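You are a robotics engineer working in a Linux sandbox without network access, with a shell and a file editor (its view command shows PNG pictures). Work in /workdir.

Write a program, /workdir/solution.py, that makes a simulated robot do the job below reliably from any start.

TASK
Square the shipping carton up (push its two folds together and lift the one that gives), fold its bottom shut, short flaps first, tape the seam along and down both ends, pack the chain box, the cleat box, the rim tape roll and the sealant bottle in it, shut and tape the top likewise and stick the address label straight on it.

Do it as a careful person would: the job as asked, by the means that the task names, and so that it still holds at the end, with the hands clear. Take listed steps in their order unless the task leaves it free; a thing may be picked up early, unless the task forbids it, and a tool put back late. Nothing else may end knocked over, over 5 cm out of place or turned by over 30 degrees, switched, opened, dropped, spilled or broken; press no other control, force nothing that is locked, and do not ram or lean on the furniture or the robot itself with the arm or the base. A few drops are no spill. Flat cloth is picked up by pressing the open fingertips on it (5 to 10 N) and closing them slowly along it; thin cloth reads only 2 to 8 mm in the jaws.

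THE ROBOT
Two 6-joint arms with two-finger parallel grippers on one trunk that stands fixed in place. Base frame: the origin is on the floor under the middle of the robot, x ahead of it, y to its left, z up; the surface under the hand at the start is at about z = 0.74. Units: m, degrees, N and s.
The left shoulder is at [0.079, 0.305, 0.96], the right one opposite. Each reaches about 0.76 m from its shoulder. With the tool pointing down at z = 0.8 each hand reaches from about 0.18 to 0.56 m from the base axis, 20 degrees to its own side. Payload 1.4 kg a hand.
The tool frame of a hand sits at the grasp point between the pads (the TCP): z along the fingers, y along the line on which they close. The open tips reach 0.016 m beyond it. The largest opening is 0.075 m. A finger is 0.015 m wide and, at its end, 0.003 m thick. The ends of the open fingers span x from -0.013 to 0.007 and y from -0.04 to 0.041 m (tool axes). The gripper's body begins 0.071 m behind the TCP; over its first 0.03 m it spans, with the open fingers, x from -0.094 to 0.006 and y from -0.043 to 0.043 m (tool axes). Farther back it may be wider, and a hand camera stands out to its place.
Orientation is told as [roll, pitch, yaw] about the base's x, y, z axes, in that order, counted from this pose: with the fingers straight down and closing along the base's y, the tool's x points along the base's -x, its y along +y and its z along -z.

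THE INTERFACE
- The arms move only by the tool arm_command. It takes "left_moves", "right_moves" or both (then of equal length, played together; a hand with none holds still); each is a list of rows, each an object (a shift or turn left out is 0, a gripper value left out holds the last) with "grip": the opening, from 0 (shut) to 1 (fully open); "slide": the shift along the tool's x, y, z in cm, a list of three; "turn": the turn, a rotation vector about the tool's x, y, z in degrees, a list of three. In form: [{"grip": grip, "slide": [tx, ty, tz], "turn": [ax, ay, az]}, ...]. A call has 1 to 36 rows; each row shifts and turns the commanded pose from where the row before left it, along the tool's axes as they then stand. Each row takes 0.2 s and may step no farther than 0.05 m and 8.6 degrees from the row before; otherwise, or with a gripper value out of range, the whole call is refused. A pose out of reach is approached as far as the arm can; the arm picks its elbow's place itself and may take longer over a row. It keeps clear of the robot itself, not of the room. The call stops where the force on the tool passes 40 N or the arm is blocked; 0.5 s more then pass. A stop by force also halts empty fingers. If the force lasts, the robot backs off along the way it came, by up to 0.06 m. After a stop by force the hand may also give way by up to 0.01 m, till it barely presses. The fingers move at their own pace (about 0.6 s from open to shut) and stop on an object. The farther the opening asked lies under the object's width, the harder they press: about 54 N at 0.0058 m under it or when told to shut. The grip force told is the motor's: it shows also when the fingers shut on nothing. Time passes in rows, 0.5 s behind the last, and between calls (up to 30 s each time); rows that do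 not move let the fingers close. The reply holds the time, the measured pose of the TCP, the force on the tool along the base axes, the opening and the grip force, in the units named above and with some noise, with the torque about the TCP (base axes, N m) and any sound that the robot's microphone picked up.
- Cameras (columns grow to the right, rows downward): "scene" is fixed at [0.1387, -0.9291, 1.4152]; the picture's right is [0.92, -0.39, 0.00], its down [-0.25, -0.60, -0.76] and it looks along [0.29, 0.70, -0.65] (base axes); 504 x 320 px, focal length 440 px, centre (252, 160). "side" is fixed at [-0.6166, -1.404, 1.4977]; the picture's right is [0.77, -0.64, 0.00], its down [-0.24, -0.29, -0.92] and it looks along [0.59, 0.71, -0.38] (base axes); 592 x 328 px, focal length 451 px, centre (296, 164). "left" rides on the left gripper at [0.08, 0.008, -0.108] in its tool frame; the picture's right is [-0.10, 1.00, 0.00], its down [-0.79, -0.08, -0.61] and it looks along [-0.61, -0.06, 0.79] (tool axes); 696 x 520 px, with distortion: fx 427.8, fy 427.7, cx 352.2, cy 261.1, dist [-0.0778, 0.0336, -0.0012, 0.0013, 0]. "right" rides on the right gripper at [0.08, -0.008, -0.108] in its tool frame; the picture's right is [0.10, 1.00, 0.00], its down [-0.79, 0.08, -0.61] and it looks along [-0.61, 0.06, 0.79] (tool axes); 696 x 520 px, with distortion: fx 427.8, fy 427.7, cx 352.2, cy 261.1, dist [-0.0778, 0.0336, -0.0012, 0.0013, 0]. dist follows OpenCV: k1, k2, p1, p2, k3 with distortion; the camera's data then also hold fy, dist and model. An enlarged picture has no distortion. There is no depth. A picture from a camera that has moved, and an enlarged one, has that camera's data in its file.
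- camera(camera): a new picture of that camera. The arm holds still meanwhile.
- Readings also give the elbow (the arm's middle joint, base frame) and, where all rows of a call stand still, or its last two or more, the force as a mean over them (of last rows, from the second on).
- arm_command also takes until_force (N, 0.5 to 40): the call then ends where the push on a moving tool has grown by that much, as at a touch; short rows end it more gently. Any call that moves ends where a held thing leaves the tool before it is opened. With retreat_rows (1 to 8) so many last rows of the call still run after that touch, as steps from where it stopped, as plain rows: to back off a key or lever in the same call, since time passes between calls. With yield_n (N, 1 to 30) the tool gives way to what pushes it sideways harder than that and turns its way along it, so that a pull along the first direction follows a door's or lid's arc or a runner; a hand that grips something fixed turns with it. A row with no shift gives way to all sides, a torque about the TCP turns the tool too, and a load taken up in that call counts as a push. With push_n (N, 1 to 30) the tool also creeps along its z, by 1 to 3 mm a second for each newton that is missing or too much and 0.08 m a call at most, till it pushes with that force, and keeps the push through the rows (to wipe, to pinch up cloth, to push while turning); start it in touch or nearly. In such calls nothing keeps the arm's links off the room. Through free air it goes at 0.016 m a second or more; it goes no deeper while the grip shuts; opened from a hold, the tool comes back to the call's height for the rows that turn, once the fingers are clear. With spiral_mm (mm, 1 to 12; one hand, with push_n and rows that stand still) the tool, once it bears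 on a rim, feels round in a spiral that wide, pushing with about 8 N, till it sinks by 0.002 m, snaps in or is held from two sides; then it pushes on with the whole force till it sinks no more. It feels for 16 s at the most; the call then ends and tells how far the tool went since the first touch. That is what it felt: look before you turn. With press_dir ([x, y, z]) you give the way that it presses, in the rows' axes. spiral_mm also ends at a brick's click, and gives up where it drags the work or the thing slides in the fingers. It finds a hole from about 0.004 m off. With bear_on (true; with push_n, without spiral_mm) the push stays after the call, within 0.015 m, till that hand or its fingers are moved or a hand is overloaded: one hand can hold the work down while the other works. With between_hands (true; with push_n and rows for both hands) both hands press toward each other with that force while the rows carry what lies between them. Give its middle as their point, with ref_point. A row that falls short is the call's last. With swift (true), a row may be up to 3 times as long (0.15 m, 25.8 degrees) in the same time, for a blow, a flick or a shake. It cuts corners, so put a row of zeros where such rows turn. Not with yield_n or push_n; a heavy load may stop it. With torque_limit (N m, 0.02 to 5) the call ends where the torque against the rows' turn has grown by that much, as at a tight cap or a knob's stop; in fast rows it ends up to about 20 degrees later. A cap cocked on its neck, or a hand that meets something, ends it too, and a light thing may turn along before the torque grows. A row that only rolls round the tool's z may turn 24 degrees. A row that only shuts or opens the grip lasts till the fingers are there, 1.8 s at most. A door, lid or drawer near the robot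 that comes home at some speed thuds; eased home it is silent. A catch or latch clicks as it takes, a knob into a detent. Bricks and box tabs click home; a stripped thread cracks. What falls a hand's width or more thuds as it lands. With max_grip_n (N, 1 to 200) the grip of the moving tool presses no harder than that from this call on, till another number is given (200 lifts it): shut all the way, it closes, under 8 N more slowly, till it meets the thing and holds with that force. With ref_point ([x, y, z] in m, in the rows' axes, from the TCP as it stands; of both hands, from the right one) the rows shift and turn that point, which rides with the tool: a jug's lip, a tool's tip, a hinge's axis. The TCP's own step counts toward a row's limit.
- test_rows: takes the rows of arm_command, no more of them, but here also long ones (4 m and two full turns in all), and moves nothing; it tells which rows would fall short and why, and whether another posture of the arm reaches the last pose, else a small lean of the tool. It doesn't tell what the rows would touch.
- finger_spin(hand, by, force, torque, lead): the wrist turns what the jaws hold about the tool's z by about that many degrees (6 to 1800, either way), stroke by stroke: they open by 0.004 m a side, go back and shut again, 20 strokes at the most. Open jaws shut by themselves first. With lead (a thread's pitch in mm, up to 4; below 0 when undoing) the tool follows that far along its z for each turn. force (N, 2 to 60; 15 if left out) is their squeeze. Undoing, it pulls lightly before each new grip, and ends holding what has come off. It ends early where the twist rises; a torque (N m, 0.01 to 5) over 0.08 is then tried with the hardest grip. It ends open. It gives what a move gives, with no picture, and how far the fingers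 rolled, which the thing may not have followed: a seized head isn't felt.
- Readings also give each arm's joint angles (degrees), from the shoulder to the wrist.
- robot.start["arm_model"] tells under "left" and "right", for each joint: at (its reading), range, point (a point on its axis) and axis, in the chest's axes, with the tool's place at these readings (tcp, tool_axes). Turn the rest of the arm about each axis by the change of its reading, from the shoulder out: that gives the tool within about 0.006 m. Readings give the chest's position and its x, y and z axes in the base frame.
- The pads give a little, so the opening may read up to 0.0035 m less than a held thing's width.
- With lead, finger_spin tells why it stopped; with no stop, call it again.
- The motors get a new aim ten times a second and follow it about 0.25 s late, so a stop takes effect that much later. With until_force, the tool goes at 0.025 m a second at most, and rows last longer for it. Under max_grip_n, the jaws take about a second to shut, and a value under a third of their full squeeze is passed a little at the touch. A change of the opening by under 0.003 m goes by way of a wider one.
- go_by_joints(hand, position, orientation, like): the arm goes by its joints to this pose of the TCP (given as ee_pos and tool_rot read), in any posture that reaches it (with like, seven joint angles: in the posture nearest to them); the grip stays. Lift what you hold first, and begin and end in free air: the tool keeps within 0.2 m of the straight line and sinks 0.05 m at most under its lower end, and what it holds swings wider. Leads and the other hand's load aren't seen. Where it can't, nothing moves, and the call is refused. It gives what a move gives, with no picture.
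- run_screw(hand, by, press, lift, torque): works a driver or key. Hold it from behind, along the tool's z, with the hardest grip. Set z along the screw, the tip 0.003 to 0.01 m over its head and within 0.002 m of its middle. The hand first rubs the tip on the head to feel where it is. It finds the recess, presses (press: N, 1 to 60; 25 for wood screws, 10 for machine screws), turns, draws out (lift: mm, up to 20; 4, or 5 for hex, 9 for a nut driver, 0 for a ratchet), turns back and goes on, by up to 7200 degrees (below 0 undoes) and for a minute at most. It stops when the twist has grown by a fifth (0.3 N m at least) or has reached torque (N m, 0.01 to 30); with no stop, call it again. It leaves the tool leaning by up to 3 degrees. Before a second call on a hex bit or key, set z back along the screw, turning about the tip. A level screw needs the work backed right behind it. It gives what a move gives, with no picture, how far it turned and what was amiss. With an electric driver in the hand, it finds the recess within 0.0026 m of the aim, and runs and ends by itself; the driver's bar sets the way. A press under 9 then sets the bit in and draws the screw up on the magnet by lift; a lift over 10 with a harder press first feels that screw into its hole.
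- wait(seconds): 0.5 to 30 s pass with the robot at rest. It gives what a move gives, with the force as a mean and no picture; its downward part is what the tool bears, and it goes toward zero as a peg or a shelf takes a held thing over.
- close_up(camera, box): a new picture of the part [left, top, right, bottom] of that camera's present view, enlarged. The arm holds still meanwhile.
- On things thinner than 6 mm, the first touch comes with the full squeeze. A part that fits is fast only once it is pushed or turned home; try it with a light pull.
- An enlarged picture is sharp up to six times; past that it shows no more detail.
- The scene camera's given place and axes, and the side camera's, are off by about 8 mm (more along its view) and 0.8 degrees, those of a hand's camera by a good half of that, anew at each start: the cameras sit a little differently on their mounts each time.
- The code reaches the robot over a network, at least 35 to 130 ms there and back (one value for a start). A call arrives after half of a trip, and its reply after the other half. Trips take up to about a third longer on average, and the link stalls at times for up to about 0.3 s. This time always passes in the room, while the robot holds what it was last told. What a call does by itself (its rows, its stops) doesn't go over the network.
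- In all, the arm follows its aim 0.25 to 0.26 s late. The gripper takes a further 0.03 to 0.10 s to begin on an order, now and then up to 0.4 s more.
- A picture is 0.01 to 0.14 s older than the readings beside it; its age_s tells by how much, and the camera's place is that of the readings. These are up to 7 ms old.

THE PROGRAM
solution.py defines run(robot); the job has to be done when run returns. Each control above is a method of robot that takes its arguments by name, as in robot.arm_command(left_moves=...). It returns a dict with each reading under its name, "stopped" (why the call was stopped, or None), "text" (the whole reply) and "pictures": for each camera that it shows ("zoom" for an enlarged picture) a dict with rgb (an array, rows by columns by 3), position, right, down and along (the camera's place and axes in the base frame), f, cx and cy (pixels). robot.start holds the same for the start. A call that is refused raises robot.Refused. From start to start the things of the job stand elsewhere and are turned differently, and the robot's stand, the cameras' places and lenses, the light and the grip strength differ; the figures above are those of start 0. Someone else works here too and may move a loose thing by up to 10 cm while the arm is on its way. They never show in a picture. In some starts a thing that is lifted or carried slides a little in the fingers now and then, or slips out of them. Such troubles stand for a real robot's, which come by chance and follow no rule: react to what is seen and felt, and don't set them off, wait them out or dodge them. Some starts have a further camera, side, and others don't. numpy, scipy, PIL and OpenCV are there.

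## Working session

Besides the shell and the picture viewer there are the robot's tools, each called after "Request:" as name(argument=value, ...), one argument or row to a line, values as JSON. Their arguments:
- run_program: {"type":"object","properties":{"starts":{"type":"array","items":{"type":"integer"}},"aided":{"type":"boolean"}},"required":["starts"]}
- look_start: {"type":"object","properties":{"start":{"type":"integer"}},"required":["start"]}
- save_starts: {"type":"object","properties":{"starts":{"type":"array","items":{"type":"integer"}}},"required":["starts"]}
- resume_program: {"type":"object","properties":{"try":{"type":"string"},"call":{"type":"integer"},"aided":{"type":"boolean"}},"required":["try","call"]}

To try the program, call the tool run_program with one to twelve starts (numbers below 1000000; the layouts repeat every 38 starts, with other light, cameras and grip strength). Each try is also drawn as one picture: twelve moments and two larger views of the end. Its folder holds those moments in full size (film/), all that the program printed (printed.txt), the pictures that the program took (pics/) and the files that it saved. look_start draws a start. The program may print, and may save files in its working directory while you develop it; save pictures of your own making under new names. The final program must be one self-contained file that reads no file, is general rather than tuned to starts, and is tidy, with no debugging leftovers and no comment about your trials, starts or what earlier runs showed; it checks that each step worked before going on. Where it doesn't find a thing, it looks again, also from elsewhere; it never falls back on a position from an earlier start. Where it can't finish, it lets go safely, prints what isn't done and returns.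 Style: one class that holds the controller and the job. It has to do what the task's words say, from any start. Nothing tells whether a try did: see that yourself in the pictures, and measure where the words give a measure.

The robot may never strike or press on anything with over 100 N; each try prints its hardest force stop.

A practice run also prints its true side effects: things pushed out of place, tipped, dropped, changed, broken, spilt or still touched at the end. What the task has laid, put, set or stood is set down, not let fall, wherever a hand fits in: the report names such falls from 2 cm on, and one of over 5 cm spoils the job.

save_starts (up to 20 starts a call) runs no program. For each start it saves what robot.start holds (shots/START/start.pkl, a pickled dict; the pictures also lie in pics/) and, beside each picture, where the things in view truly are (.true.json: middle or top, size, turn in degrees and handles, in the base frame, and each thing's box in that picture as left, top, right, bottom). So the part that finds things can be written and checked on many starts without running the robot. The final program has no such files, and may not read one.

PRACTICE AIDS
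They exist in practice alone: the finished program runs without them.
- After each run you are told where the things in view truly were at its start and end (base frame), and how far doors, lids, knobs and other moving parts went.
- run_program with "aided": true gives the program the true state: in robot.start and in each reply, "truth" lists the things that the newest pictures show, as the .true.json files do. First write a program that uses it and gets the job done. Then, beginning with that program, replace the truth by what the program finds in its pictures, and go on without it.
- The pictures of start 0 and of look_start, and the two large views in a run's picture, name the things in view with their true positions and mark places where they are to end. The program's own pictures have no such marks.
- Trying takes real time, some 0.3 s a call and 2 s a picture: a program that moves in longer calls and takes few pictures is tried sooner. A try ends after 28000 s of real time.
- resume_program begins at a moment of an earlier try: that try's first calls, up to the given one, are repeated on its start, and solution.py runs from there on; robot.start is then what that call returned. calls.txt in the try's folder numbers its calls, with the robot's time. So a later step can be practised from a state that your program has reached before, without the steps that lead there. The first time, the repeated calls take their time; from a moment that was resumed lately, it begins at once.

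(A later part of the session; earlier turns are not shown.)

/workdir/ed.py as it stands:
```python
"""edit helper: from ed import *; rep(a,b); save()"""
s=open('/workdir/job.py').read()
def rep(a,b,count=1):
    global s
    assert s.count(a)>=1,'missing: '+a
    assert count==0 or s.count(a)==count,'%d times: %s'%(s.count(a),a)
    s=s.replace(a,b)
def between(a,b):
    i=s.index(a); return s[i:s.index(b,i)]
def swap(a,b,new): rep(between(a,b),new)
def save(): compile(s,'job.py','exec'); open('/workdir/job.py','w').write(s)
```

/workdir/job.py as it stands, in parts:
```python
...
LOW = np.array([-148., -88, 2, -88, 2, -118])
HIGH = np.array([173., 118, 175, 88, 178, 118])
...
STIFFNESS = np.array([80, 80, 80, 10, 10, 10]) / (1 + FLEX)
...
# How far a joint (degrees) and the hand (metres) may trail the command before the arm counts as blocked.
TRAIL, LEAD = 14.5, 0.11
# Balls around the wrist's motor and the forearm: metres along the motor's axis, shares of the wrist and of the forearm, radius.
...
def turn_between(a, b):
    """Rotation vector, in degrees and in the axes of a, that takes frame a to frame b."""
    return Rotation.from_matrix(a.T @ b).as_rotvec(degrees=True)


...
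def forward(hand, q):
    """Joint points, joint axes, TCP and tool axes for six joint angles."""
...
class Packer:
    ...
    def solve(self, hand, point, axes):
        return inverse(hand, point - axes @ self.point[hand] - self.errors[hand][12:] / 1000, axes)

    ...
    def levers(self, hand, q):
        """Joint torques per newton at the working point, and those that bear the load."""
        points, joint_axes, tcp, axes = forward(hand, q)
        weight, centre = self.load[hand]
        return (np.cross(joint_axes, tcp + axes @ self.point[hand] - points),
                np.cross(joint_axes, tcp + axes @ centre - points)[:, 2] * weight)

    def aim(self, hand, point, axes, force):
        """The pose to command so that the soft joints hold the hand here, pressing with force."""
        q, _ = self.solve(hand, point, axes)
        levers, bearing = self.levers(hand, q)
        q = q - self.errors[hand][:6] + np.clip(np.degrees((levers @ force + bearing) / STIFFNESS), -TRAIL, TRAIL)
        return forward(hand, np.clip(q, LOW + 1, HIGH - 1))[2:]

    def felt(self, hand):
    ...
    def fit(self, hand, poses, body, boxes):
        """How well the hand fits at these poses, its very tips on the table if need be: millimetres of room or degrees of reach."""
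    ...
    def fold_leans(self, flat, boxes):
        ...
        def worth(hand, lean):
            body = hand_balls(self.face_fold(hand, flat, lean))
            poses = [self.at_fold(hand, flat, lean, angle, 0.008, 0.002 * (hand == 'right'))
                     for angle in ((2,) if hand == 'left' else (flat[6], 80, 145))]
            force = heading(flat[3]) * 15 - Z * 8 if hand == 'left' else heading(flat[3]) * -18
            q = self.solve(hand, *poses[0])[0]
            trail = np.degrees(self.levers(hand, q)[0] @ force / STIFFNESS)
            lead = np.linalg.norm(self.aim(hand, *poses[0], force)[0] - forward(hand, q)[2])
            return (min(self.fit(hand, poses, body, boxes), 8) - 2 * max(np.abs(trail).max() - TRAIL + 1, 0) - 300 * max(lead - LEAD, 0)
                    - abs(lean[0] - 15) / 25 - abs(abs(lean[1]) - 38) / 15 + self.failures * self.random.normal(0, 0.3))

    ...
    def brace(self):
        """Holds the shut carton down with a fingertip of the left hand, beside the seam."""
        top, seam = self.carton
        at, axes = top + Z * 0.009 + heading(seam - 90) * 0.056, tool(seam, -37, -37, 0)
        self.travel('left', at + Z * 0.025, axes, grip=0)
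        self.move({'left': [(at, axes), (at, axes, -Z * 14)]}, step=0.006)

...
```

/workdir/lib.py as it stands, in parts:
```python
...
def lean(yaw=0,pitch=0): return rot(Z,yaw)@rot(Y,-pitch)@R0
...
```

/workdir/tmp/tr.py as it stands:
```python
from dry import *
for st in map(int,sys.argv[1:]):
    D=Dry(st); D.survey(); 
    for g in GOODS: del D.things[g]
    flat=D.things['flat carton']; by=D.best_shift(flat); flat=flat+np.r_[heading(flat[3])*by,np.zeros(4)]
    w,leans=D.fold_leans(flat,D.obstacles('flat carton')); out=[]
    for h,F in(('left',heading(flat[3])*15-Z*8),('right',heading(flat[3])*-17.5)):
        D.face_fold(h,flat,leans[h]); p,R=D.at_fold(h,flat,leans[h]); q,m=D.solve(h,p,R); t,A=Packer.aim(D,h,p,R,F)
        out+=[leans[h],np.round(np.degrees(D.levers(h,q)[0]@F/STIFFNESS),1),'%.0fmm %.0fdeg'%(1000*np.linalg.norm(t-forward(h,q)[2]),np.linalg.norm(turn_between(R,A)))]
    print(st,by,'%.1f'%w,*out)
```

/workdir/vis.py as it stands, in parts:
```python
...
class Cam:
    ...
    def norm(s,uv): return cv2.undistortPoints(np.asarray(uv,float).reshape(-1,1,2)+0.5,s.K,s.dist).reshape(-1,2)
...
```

```bash
cd /workdir && cat > e1.py <<'EOF'
from ed import *
rep('''        q = q - self.errors[hand][:6] + np.clip(np.degrees((levers @ force + bearing) / STIFFNESS), -TRAIL, TRAIL)
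        return forward(hand, np.clip(q, LOW + 1, HIGH - 1))[2:]
''','''        trail = np.clip(np.degrees((levers @ force + bearing) / STIFFNESS), -TRAIL, TRAIL)
        trail /= max(np.linalg.norm(np.radians(trail) @ levers) / LEAD, 1)
        return forward(hand, np.clip(q - self.errors[hand][:6] + trail, LOW + 1, HIGH - 1))[2:]
''')
rep("TRAIL, LEAD = 14.5, 0.11","TRAIL, LEAD = 14.5, 0.125")
swap('''            q = self.solve(hand, *poses[0])[0]
            trail = np.degrees(self.levers(hand, q)[0] @ force / STIFFNESS)''','''                    - abs(lean[0] - 15) / 25''','''            levers = self.levers(hand, self.solve(hand, *poses[0])[0])[0]
            trail = levers @ force / STIFFNESS
            return (min(self.fit(hand, poses, body, boxes), 8) - 2 * max(np.degrees(np.abs(trail).max()) - TRAIL + 1, 0)
                    - 300 * max(np.linalg.norm(trail @ levers) - LEAD + 0.007, 0)
''')
rep("(at, axes, -Z * 14)]}, step=0.006)","(at, axes, -Z * 13)]}, step=0.006)")
save()
EOF
python3 e1.py; python3 - <<'EOF'
s=open('/workdir/tmp/tr.py').read()
s=s.replace("'%.0fmm %.0fdeg'%(1000*np.linalg.norm(t-forward(h,q)[2]),np.linalg.norm(turn_between(R,A)))","'%.0f/%.0fmm'%(1000*np.linalg.norm(t-forward(h,q)[2]),1000*np.linalg.norm((D.levers(h,q)[0]@F/STIFFNESS)@D.levers(h,q)[0]))")
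open('/workdir/tmp/tr.py','w').write(s)
EOF
./py tmp/tr.py 18 19 17 28 8 7 29 0 | sed 's/\[[^]]*\]//g'; sed -n '/^    def stick_label/,/# ---- the job/p' job.py; awk '/== 15 /,0' runs/078_start94/trace.txt | grep -v 'B=\|T='| cut -c1-150 | head -44
```

```text
18 0 5.3 (30, 38, -0.04)  111/118mm (15, -40, -0.04)  81/91mm
19 0 6.1 (30, 38, -0.02)  108/113mm (15, -35, -0.02)  95/107mm
17 0 4.5 (35, 32, -0.02)  109/115mm (45, -35, -0.02)  103/117mm
28 -0.03 -4.4 (15, 26, -0.04)  75/78mm (45, -25, -0.04)  112/133mm
8 0 6.9 (30, 38, 0)  110/116mm (30, -40, 0)  83/92mm
7 0 3.6 (25, 38, -0.02)  72/75mm (45, -35, -0.02)  101/115mm
29 -0.06 6.9 (20, 38, 0)  47/49mm (40, -40, 0)  99/111mm
0 0 4.2 (30, 32, 0)  101/105mm (45, -35, 0)  101/115mm
    def stick_label(self):
        """Peels the label off by its loose end, lays it along the seam on one flap and presses it on."""
        def ways(slant, pitch, side):
            peel, lay = (frame(on * cos(pitch) - Z * sin(pitch), cross(on, Z) * side) @ turn(Y, slant) for on in (ahead, -way))
            peel = [(fed[:3] - ahead * back + Z * up, peel) for back, up in PEELING]
            lay = [(place + way * along + Z * up, lay) for along, up in LAYING]
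            room = min(self.fit('left', peel[:3], hand_balls(0.03), boxes), self.fit('left', peel[3:] + lay, hand_balls(0), boxes), 7)
            return room - abs(slant) / 20 - abs(pitch - 35) / 4 + self.failures * self.random.random(), peel, lay

        self.ready(4)
        fed = self.look_for('address label', swing=60)
        top, seam = self.carton
        ahead, way = heading(fed[3] + 90), heading(seam)
        place = top + Z * 0.0015 + heading(seam - 90) * 0.037
        boxes = stack([*zip(*self.obstacles('address label')), bounds('address label', fed)[1]])
        _, peel, lay = max(itertools.starmap(ways, itertools.product(range(-45, 46, 9), range(28, 57, 7), (1, -1))), key=lambda option: option[0])
        self.travel('left', *peel[0], grip=0.4)
        shifted = self.glance('address label', 'left')
        peel = [shifted(*pose) for pose in peel]
        self.go('left', *peel[1], step=0.008)
        self.settle('left')
        if np.linalg.norm(self.pose('left')[0] - peel[1][0]) > 0.007:
            raise Trouble('the left hand does not get to the label')
        self.shift('left', peel[2][0] - peel[1][0], step=0.005)
        self.grip('left', 0)
        self.move({'left': peel[3:]}, step=0.005)
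        self.cargo['left'] = np.array([[*(TIP + Z * 0.03), 0.045], [*(TIP + Z * 0.06), 0.045]])
        self.travel('left', *lay[0])
        self.cargo['left'] = np.zeros((0, 4))
        self.settle('left')
        self.move({'left': [(*pose, self.goal['left'][2]) for pose in lay[1:]]}, step=0.004)
        dabbing = tool(seam, 25, 18, 150)
        self.travel('right', place - way * 0.005 + Z * 0.03, dabbing, grip=0)
        self.move({'right': [(place - way * 0.005 + Z * 0.003, dabbing), (place - way * 0.005, dabbing, -Z * 5)]}, step=0.005)
        self.grip('left', 0.12)
        self.shift('left', way * 0.025 + Z * 0.008, step=0.004)
        self.shift('left', way * 0.04 + Z * 0.04, step=0.01)
        self.rest('left')
        for along, across in block((0, 0.042, -0.042), (-0.022, 0.022), [0])[:, :2]:
            at = place + way * along + heading(seam - 90) * across
            self.move({'right': [(self.goal['right'][0] + Z * 0.015, dabbing), (at + Z * 0.015, dabbing), (at, dabbing),
                                 (at, dabbing, -Z * 6)]}, step=0.006)
            self.call('wait', seconds=0.5)
        self.go('right', at + Z * 0.04, step=0.01)

    def label_slant(self):
        """How far the label on the carton is turned from the seam, or None if none shows there."""
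        top, seam = self.carton
        with contextlib.suppress(Trouble):
            stuck = self.look_for('loose label', [np.r_[top + Z * 0.0015 + heading(seam - 90) * 0.037, seam + 90, 0, 0]], 30)
            if np.linalg.norm(stuck[:2] - top[:2]) < 0.09:
                return abs(wrap(stuck[3] - seam - 90, 180))
        return None

    def label(self):
        slant = self.label_slant() if self.failures else None
        if slant is None:
            self.stick_label()
            slant = self.label_slant()
        if slant is None:
            raise Trouble('the label is not on the carton')
        if slant > 8:
            self.undone.append('get the label straight')

    # ---- the job ----
== 15 stick the label on [call 830, t 1755, real 1554, cpu 117]
   [836] found carton 4v 0.97/602 u0.2 [404 -157 742] 133 [-2 0 92 92 86 89] err [1 0 0] -0.1
   [841] found address label 3v 1.00/140 u0.4 [638 72 814] -96  err [0 -1 -1] -0.1
   [843] stick_label:1783 |l [560 86 815] e[3 6 -3] a0 F[-4 1 3] w30
   [845] stick_label:1786 |l [580 80 811] e[2 3 -2] a0 F[-3 1 2] w30
   [846] stick_label:1787 |l [579 79 812] e[1 2 -2] a1 F[-3 1 2] w30
   [847] stick_label:1787 |l [579 78 811] e[1 2 -2] a1 F[-4 1 3] w30
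   [848] stick_label:1787 |l [578 76 810] e[-1 -1 -3] a1 F[-5 2 4] w30
   [849] stick_label:1790 |l [591 72 816] e[-2 -3 3] a1 F[-1 0 1] w30
   [851] stick_label:1792 |l [574 80 892] e[1 2 -12] a1 F[-6 3 5]
   [852] stick_label:1794 |l [426 -120 923] e[2 4 -15] a1 F[-3 4 3]
   [853] stick_label:1796 |l [422 -125 938] e[-1 -1 0] a1 F[-2 2 2]
   [854] stick_label:1797 |l [404 -105 863] e[-1 -1 4] a2 F[0 0 0]
   [857] stick_label:1799 |r [433 -136 876] e[-2 -1 -1] a1 F[0 0 0]
   [858] stick_label:1800 |r [435 -133 856] e[0 2 9] a1 F[1 1 -8]
   [860] stick_label:1802 |l [387 -85 865] e[-1 0 -1] a1 F[-1 1 1] w10
   [861] stick_label:1803 |l [361 -58 908] e[0 -2 2] a1 F[-2 3 2] w10
   [864] stick_label:1807 |r [415 -143 856] e[-1 4 9] a1 F[1 0 -9]
   [866] stick_label:1807 |r [448 -115 857] e[0 2 9] a2 F[1 1 -9]
   [868] stick_label:1807 |r [389 -114 856] e[2 3 9] a1 F[1 1 -9]
   [870] stick_label:1807 |r [420 -82 857] e[1 4 9] a2 F[1 1 -9]
   [872] stick_label:1807 |r [444 -174 856] e[0 4 8] a1 F[1 0 -8]
   [874] stick_label:1807 |r [477 -145 857] e[1 3 9] a1 F[0 0 -8]
   [876] stick_label:1810 |r [473 -145 887] e[-3 3 0] a1 F[0 -1 0]
   [881] found loose label 3v 0.61/99 u1.8 [574 -11 847] 263  err [-65 -84 32] -1.1
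   !! TROUBLE ['label:1827']
   [881] at |l [56 585 978] e[6 5 -2] a0 F[-1 0 1] w10 |r [411 -243 967] e[-3 3 -3] a1 F[0 -1 1] w75
Trying to stick the label on: the label is not on the carton
   [882] let_go:1852 |l [61 589 975] e[5 4 -2] a0 F[-1 0 1] w10 |r [408 -241 964] e[-3 2 -3] a1 F[0 -1 1] w75
   [887] MISSED loose label 3v 0.44/115 u1.6 [344 -148 848] 223  err [-294 -221 33] -40.9
   [889] found loose label 4v 0.59/46 u2.5 [586 11 847] 260  err [-52 -62 32] -4.2
   [896] found carton 4v 0.94/593 u0.2 [405 -158 742] 133 [-2 1 92 92 88 87] err [1 -1 0] 0.1
   [901] found address label 3v 0.97/106 u0.6 [639 73 813] -96  err [1 0 -2] -0.1
   [903] stick_label:1783 |l [560 86 814] e[3 5 -4] a1 F[-6 2 4] w30
   [905] stick_label:1786 |l [582 78 810] e[2 3 -3] a1 F[-3 1 2] w30
   [906] stick_label:1787 |l [581 78 809] e[1 3 -4] a1 F[-5 1 4] w30
   [907] stick_label:1787 |l [580 74 811] e[0 -1 -3] a1 F[-6 2 5] w30
   [908] stick_label:1787 |l [580 74 810] e[0 -1 -3] a1 F[-8 2 6] w30
   [909] stick_label:1790 |l [595 69 816] e[0 -4 3] a1 F[-5 1 3] w30
   [911] stick_label:1792 |l [577 80 893] e[2 4 -10] a1 F[-6 1 4]
   [912] stick_label:1794 |l [429 -122 933] e[5 3 -4] a1 F[-2 2 2]
   [913] stick_label:1796 |l [422 -125 931] e[-1 0 -7] a1 F[-2 2 2]
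   [914] stick_label:1796 |l [423 -127 935] e[-1 -1 -2] a1 F[-3 3 3]
   [915] stick_label:1796 |l [425 -125 939] e[1 1 1] a1 F[-2 2 2]
```

```bash
cd /workdir && wc -l job.py && cat solution.py && ls runs | tail -15
```

```text
1923 job.py
import sys; sys.path.insert(0,'/workdir')
from dev import *
def run(robot):
    Dev(robot,tries=4).run()
077_start83
077_start85
077_start93
078_start100
078_start101
078_start102
078_start103
078_start104
078_start105
078_start106
078_start108
078_start119
078_start94
078_start95
078_start97
```

```bash
cd /workdir && grep -n '^    def \|^def \|^class ' job.py | awk -F'[:(]' '{printf "%s:%s ", $1, $2}' | sed 's/    def //g'; echo; cat tmp/dry.py | head -80
```

```text
98:def unit 102:def sin 106:def cos 110:def heading 114:def azimuth 118:def wrap 122:def cross 126:def spin 131:def turn 135:def turn_between 140:def frame 146:def tool 152:def proud 157:def blend 162:def forward 181:def inverse 200:def hand_balls 214:def arm_balls 223:def pillar 229:def box_gaps 236:def ball_gap 240:def hidden 246:def block 250:def drum 254:def tube_shape 264:def carton_shape 276:def box_shape 283:def bottle_shape 288:def finger_shape 307:def axes_of 312:def doubt_of 318:def solids 325:def bounds 345:def stack 349:def extents 354:def postures 360:def goods_balls 366:def pixels 377:def sample 382:def paint 386:def render 394:def colour_map 409:class Packer 412:__init__ 431:call 441:read_pose 445:opening 448:joints 452:place 457:pose 460:solve 463:margin 466:work_with 472:levers 479:aim 487:felt 496:between 507:move 527:act 535:recover 549:go 552:shift 556:lag 561:settle 571:grip 574:obstacles 579:body 582:balls 585:other_arm 590:room 595:fit 604:route 638:travel 655:rest 662:take 686:put 707:put_back 711:unload 723:camera_place 730:view_of 762:search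 789:search_card 801:sight 838:adjust 864:look_again 868:refine 875:find_fingers 883:calibrate 895:recalibrate 907:picture 910:overviews 923:peer 949:find 971:look_for 990:shows_inside 1005:find_lost 1015:glance 1026:check_unmoved 1033:map_table 1051:clutter_gap 1056:survey 1097:carton 1102:look_at_carton 1114:at_fold 1130:face_fold 1137:fold_leans 1159:best_shift 1171:nudge 1190:open_up 1260:square 1278:stand_up 1307:pinch_ends 1322:lay_down 1328:centre 1335:hinge 1341:on_flap 1350:fold 1388:ready 1405:turn_over 1415:hold 1422:best_grasp 1442:packing_grasp 1445:any_grasps 1455:free_places 1466:turn_round 1483:set_aside 1508:clear 1528:pack 1556:gun_grasp 1567:working_grasp 1570:gun_yard 1574:pass_yard 1579:fetch_gun 1597:take_gun 1610:tidy_gun 1620:gun_at 1627:hold_down 1638:brace 1645:lift_off 1649:sight_roller 1669:lay_strip 1759:taped 1781:tape 1795:stick_label 1840:label_slant 1849:label 1861:back_off 1877:let_go 1888:steps 1897:attempt 1910:run 1922:def run 
from off import *
import job,traceback
SC=pickle.load(open('tmp/scene.pkl','rb'))
def shift_of(st):
    g=SC[st]['gun']; d=np.round((g[:2]-[.505,-.58])/.05)*.05
    return np.r_[{16:(0,0),24:(-.05,-.05)}.get(st,d),0]
class Dry(Packer):
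    def __init__(s,st):
        S=pickle.load(open(f'shots/{st}/start.pkl','rb')); s.st=st
        super().__init__(SimpleNamespace(start=S,Refused=ValueError)); s.reading=dict(S); s.notes={}; s.title=''; s.carries=[]; s.rows=0; s.wid=None
        s.lenses={c:s.view_of(c,S['pictures'][c]) for c in HANDS}
    def call(s,control,**kw):
        s.heard+='rip'
        for h in HANDS:
            p,R=s.goal[h][:2]; s.reading[h+'_ee_pos']=p-R@s.point[h]; s.reading[h+'_tool_rot']=Rotation.from_matrix(R@DOWN).as_euler('xyz',degrees=True)
            for r in kw.get(h+'_moves',[]):
                if 'grip' in r: s.reading[h+'_grip_width']=max(r['grip']*.075,s.wid or 0); assert 0<=r['grip']<=1,r
        s.rows+=max(len(kw.get(h+'_moves',[])) for h in HANDS)+2.5
        s.reading['t']=s.rows*.2; s.reading['stopped']=None; s.reading['text']=''; return s.reading
    def grip(s,h,o,*a):
        f=sys._getframe(1); s.wid=f.f_locals['grasp'].width if f.f_code.co_name=='take' else 0
        super().grip(h,o,*a); s.wid=None
    def note(s,k,v,lim):
        if v<lim and v<s.notes.get((s.title,k),99): s.notes[s.title,k]=v
    def aim(s,h,p,R,F):
        f=sys._getframe(2)
        while f.f_code.co_name in('go','shift','move','<dictcomp>','push','roll','lead','unrolls','hop','settle'): f=f.f_back
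        q,m=s.solve(h,p,R); s.note(h[0]+"J%d@%s"%(1+np.minimum(q-LOW,HIGH-q).argmin(),f.f_code.co_name),m,2)
        L,b=s.levers(h,q); s.note(h[0]+'trail',-np.abs(np.degrees((L@F+b)/STIFFNESS)).max(),-13.5)
        balls=s.balls(h,q,s.body(h))
        for k,pose in s.things.items():
            if 'carton' in k or k==s.target: continue
            s.note(h[0]+'-'+k.split()[-1 if 'tape' in k else 0]+'@%d'%f.f_lineno,box_gaps(balls,stack(bounds(k,pose))).min()*1000,2)
        return super().aim(h,p,R,F)
    target=None
    def picture(s,h): return SimpleNamespace(camera=h,joints=s.joints(h))
    def overviews(s,p): return []
    def find(s,name,views,guesses,*a):
        s.things[name]=guesses[0].copy(); s.target=name; s.lost.discard(name)
        if name=='carton':
            for k,pose in s.things.items():
                if k!='carton':
                    cs=solids('carton',guesses[0])[0]; cs=np.vstack([cs,(cs[:,None]+cs[None]).reshape(-1,3)/2])
                    s.note('carton-'+k,box_gaps(np.insert(cs,3,0,axis=1),stack(bounds(k,pose))).min()*1000,12)
        return True
    def check_unmoved(s,n): pass
    def taped(s): return True
    def sight_roller(s): s.travel('right',*s.gun_at(-.117,.04,15)); return np.zeros(3)
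    def shows_inside(s,n): return np.linalg.norm((s.things[n]-s.things['carton'][:6])[:2])<.1
    def glance(s,n,h): return lambda p,R:(p,R)
    def nudge(s,f,by): s.carries.append('nudge%+.2f'%by); super().nudge(f,by)
    def joints(s,h): return inverse(h,*s.read_pose(h))[0]
    def take(s,g): s.target=g.name; super().take(g)
    def put(s,h,point,axes,over=.06,*a):
        g=s.held[h]; s.target=g.name
        s.carries.append(h[0]+g.name[:2]+('' if over>.1 else '%.0f'%(wrap(azimuth(axes[:,1])+90-s.gun_home[3])) if g.name=='tape gun' else '(%.2f,%.2f)'%tuple(point[:2]))); super().put(h,point,axes,over,*a)
    def survey(s):
        T=things(s.st); d=shift_of(s.st); c=T['shipping carton']
        s.things={'flat carton':np.r_[c['centre'][:2],TABLE,c['yaw'],0,0,2],'card':np.r_[d+[.6825,-.24,TABLE],0,-60,0],'tape gun':SC[s.st]['gun']}
        for k in (*GOODS,'address label'): s.things[k]=np.r_[T[k]['centre'],T[k]['yaw'],0,0]
        s.fixtures+=bounds('card',s.things['card']+np.r_[Y*.72,NONE]); s.front=.25+d[0]; s.gun_home=s.things['tape gun']
        cells=block(np.arange(0,1,CELL),np.arange(-.8,.8,CELL),[TABLE]).reshape(200,-1,3)-d
        bad=((abs(cells[...,0]-.5)<.055)&(abs(cells[...,1]-.345)<.065))|((cells[...,1]>.43)&(cells[...,0]>.42))
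        s.bare=cv2.distanceTransform((~bad).astype(np.uint8),cv2.DIST_L2,5)*CELL
        f=s.things['flat carton']; u,v=heading(f[3]),heading(f[3]+90); gaps=[]
        for th in (90,135):
            pts=np.array([f[:3]-u*.105+v*b+(u*cos(th)+Z*sin(th))*a for a in np.linspace(0,.15,16) for b in np.linspace(-.128,.128,15)])
            gaps.append(box_gaps(np.insert(pts,3,0,axis=1),stack(bounds('address label',s.things['address label']))).min()*1000)
    last=99
    def steps(s): return super().steps()[:s.last+1]
    def attempt(s,title,step):
        s.title=''.join(w[0] for w in title.split()) if len(title)>16 else title
        try: step(); return True
        except Trouble as e: s.notes[s.title,str(e)+str([f.lineno for f in traceback.extract_tb(e.__traceback__)[1:]])]=0; return False
if __name__=='__main__':
    job.print=lambda *a:None; Dry.last=int(sys.argv.pop(1))
    for st in map(int,sys.argv[1:]):
        t=time.time(); D=Dry(st); D.run()
        print(st,'%.0fs cpu %.0fs sim'%(time.time()-t,D.rows*.2),' '.join(D.carries),'|','; '.join('%s:%s %.0f'%(*k,v) for k,v in D.notes.items()),flush=True)
```

```bash
cd /workdir && nproc && (for l in 15 24 30 33 34 35 36; do ./py tmp/dry.py 15 $l > tmp/dry_$l.txt 2>&1 & done; wait; for l in 15 24 30 33 34 35 36; do cut -c1-700 tmp/dry_$l.txt; done)
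```

```text
2
15 226s cpu 1448s sim lch(0.44,0.14) lse(0.33,0.18) nudge-0.09 lch(0.44,0.20) nudge-0.03 rta12 lch(0.38,0.06) rch lcl(0.33,0.04) rcl lri(0.33,0.04) rri lse(0.33,0.04) rse rta12 | stcu:rtrail -14; sioih:rJ4@stand_up 0
24 228s cpu 1333s sim lri(0.24,0.02) lse(0.24,0.12) lcl(0.31,0.28) nudge+0.03 rta0 lch(0.35,0.12) rch lcl(0.33,0.06) rcl rri rse rta0 | 
30 215s cpu 1364s sim lcl(0.29,0.16) rri(0.29,0.06) nudge-0.09 rta8 lch(0.41,0.10) rch lcl(0.39,0.06) rcl rri lse(0.35,0.04) rse rta8 | make room:rJ4@travel 2; sioih:rJ4@stand_up 0; sioih:rJ4@travel 1
33 202s cpu 1326s sim lri(0.24,0.00) rcl(0.24,-0.26) rta4 lch(0.33,0.06) rch rcl rri lse(0.33,0.04) rse rta4 | 
34 209s cpu 1294s sim lse(0.38,0.16) nudge-0.03 rta0 lch(0.38,0.06) rch lcl(0.34,0.04) rcl rri lse(0.34,0.04) rse rta0 | make room:rJ4@travel 1; stcu:rtrail -14
35 226s cpu 1394s sim lch(0.39,0.16) lcl(0.29,0.24) lse(0.39,0.26) nudge+0.03 rta4 lch(0.35,0.08) rch lcl(0.35,0.06) rcl lri(0.35,0.06) rri lse(0.35,0.04) rse rta4 | sioih:rJ4@stand_up 0; sioih:rJ4@travel 1
36 226s cpu 1369s sim lcl(0.49,0.18) lri(0.31,0.26) nudge-0.09 rta20 lch(0.35,0.08) rch lcl(0.35,0.04) rcl lri(0.35,0.06) rri lse(0.35,0.04) rse rta20 | stcu:rtrail -16
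```

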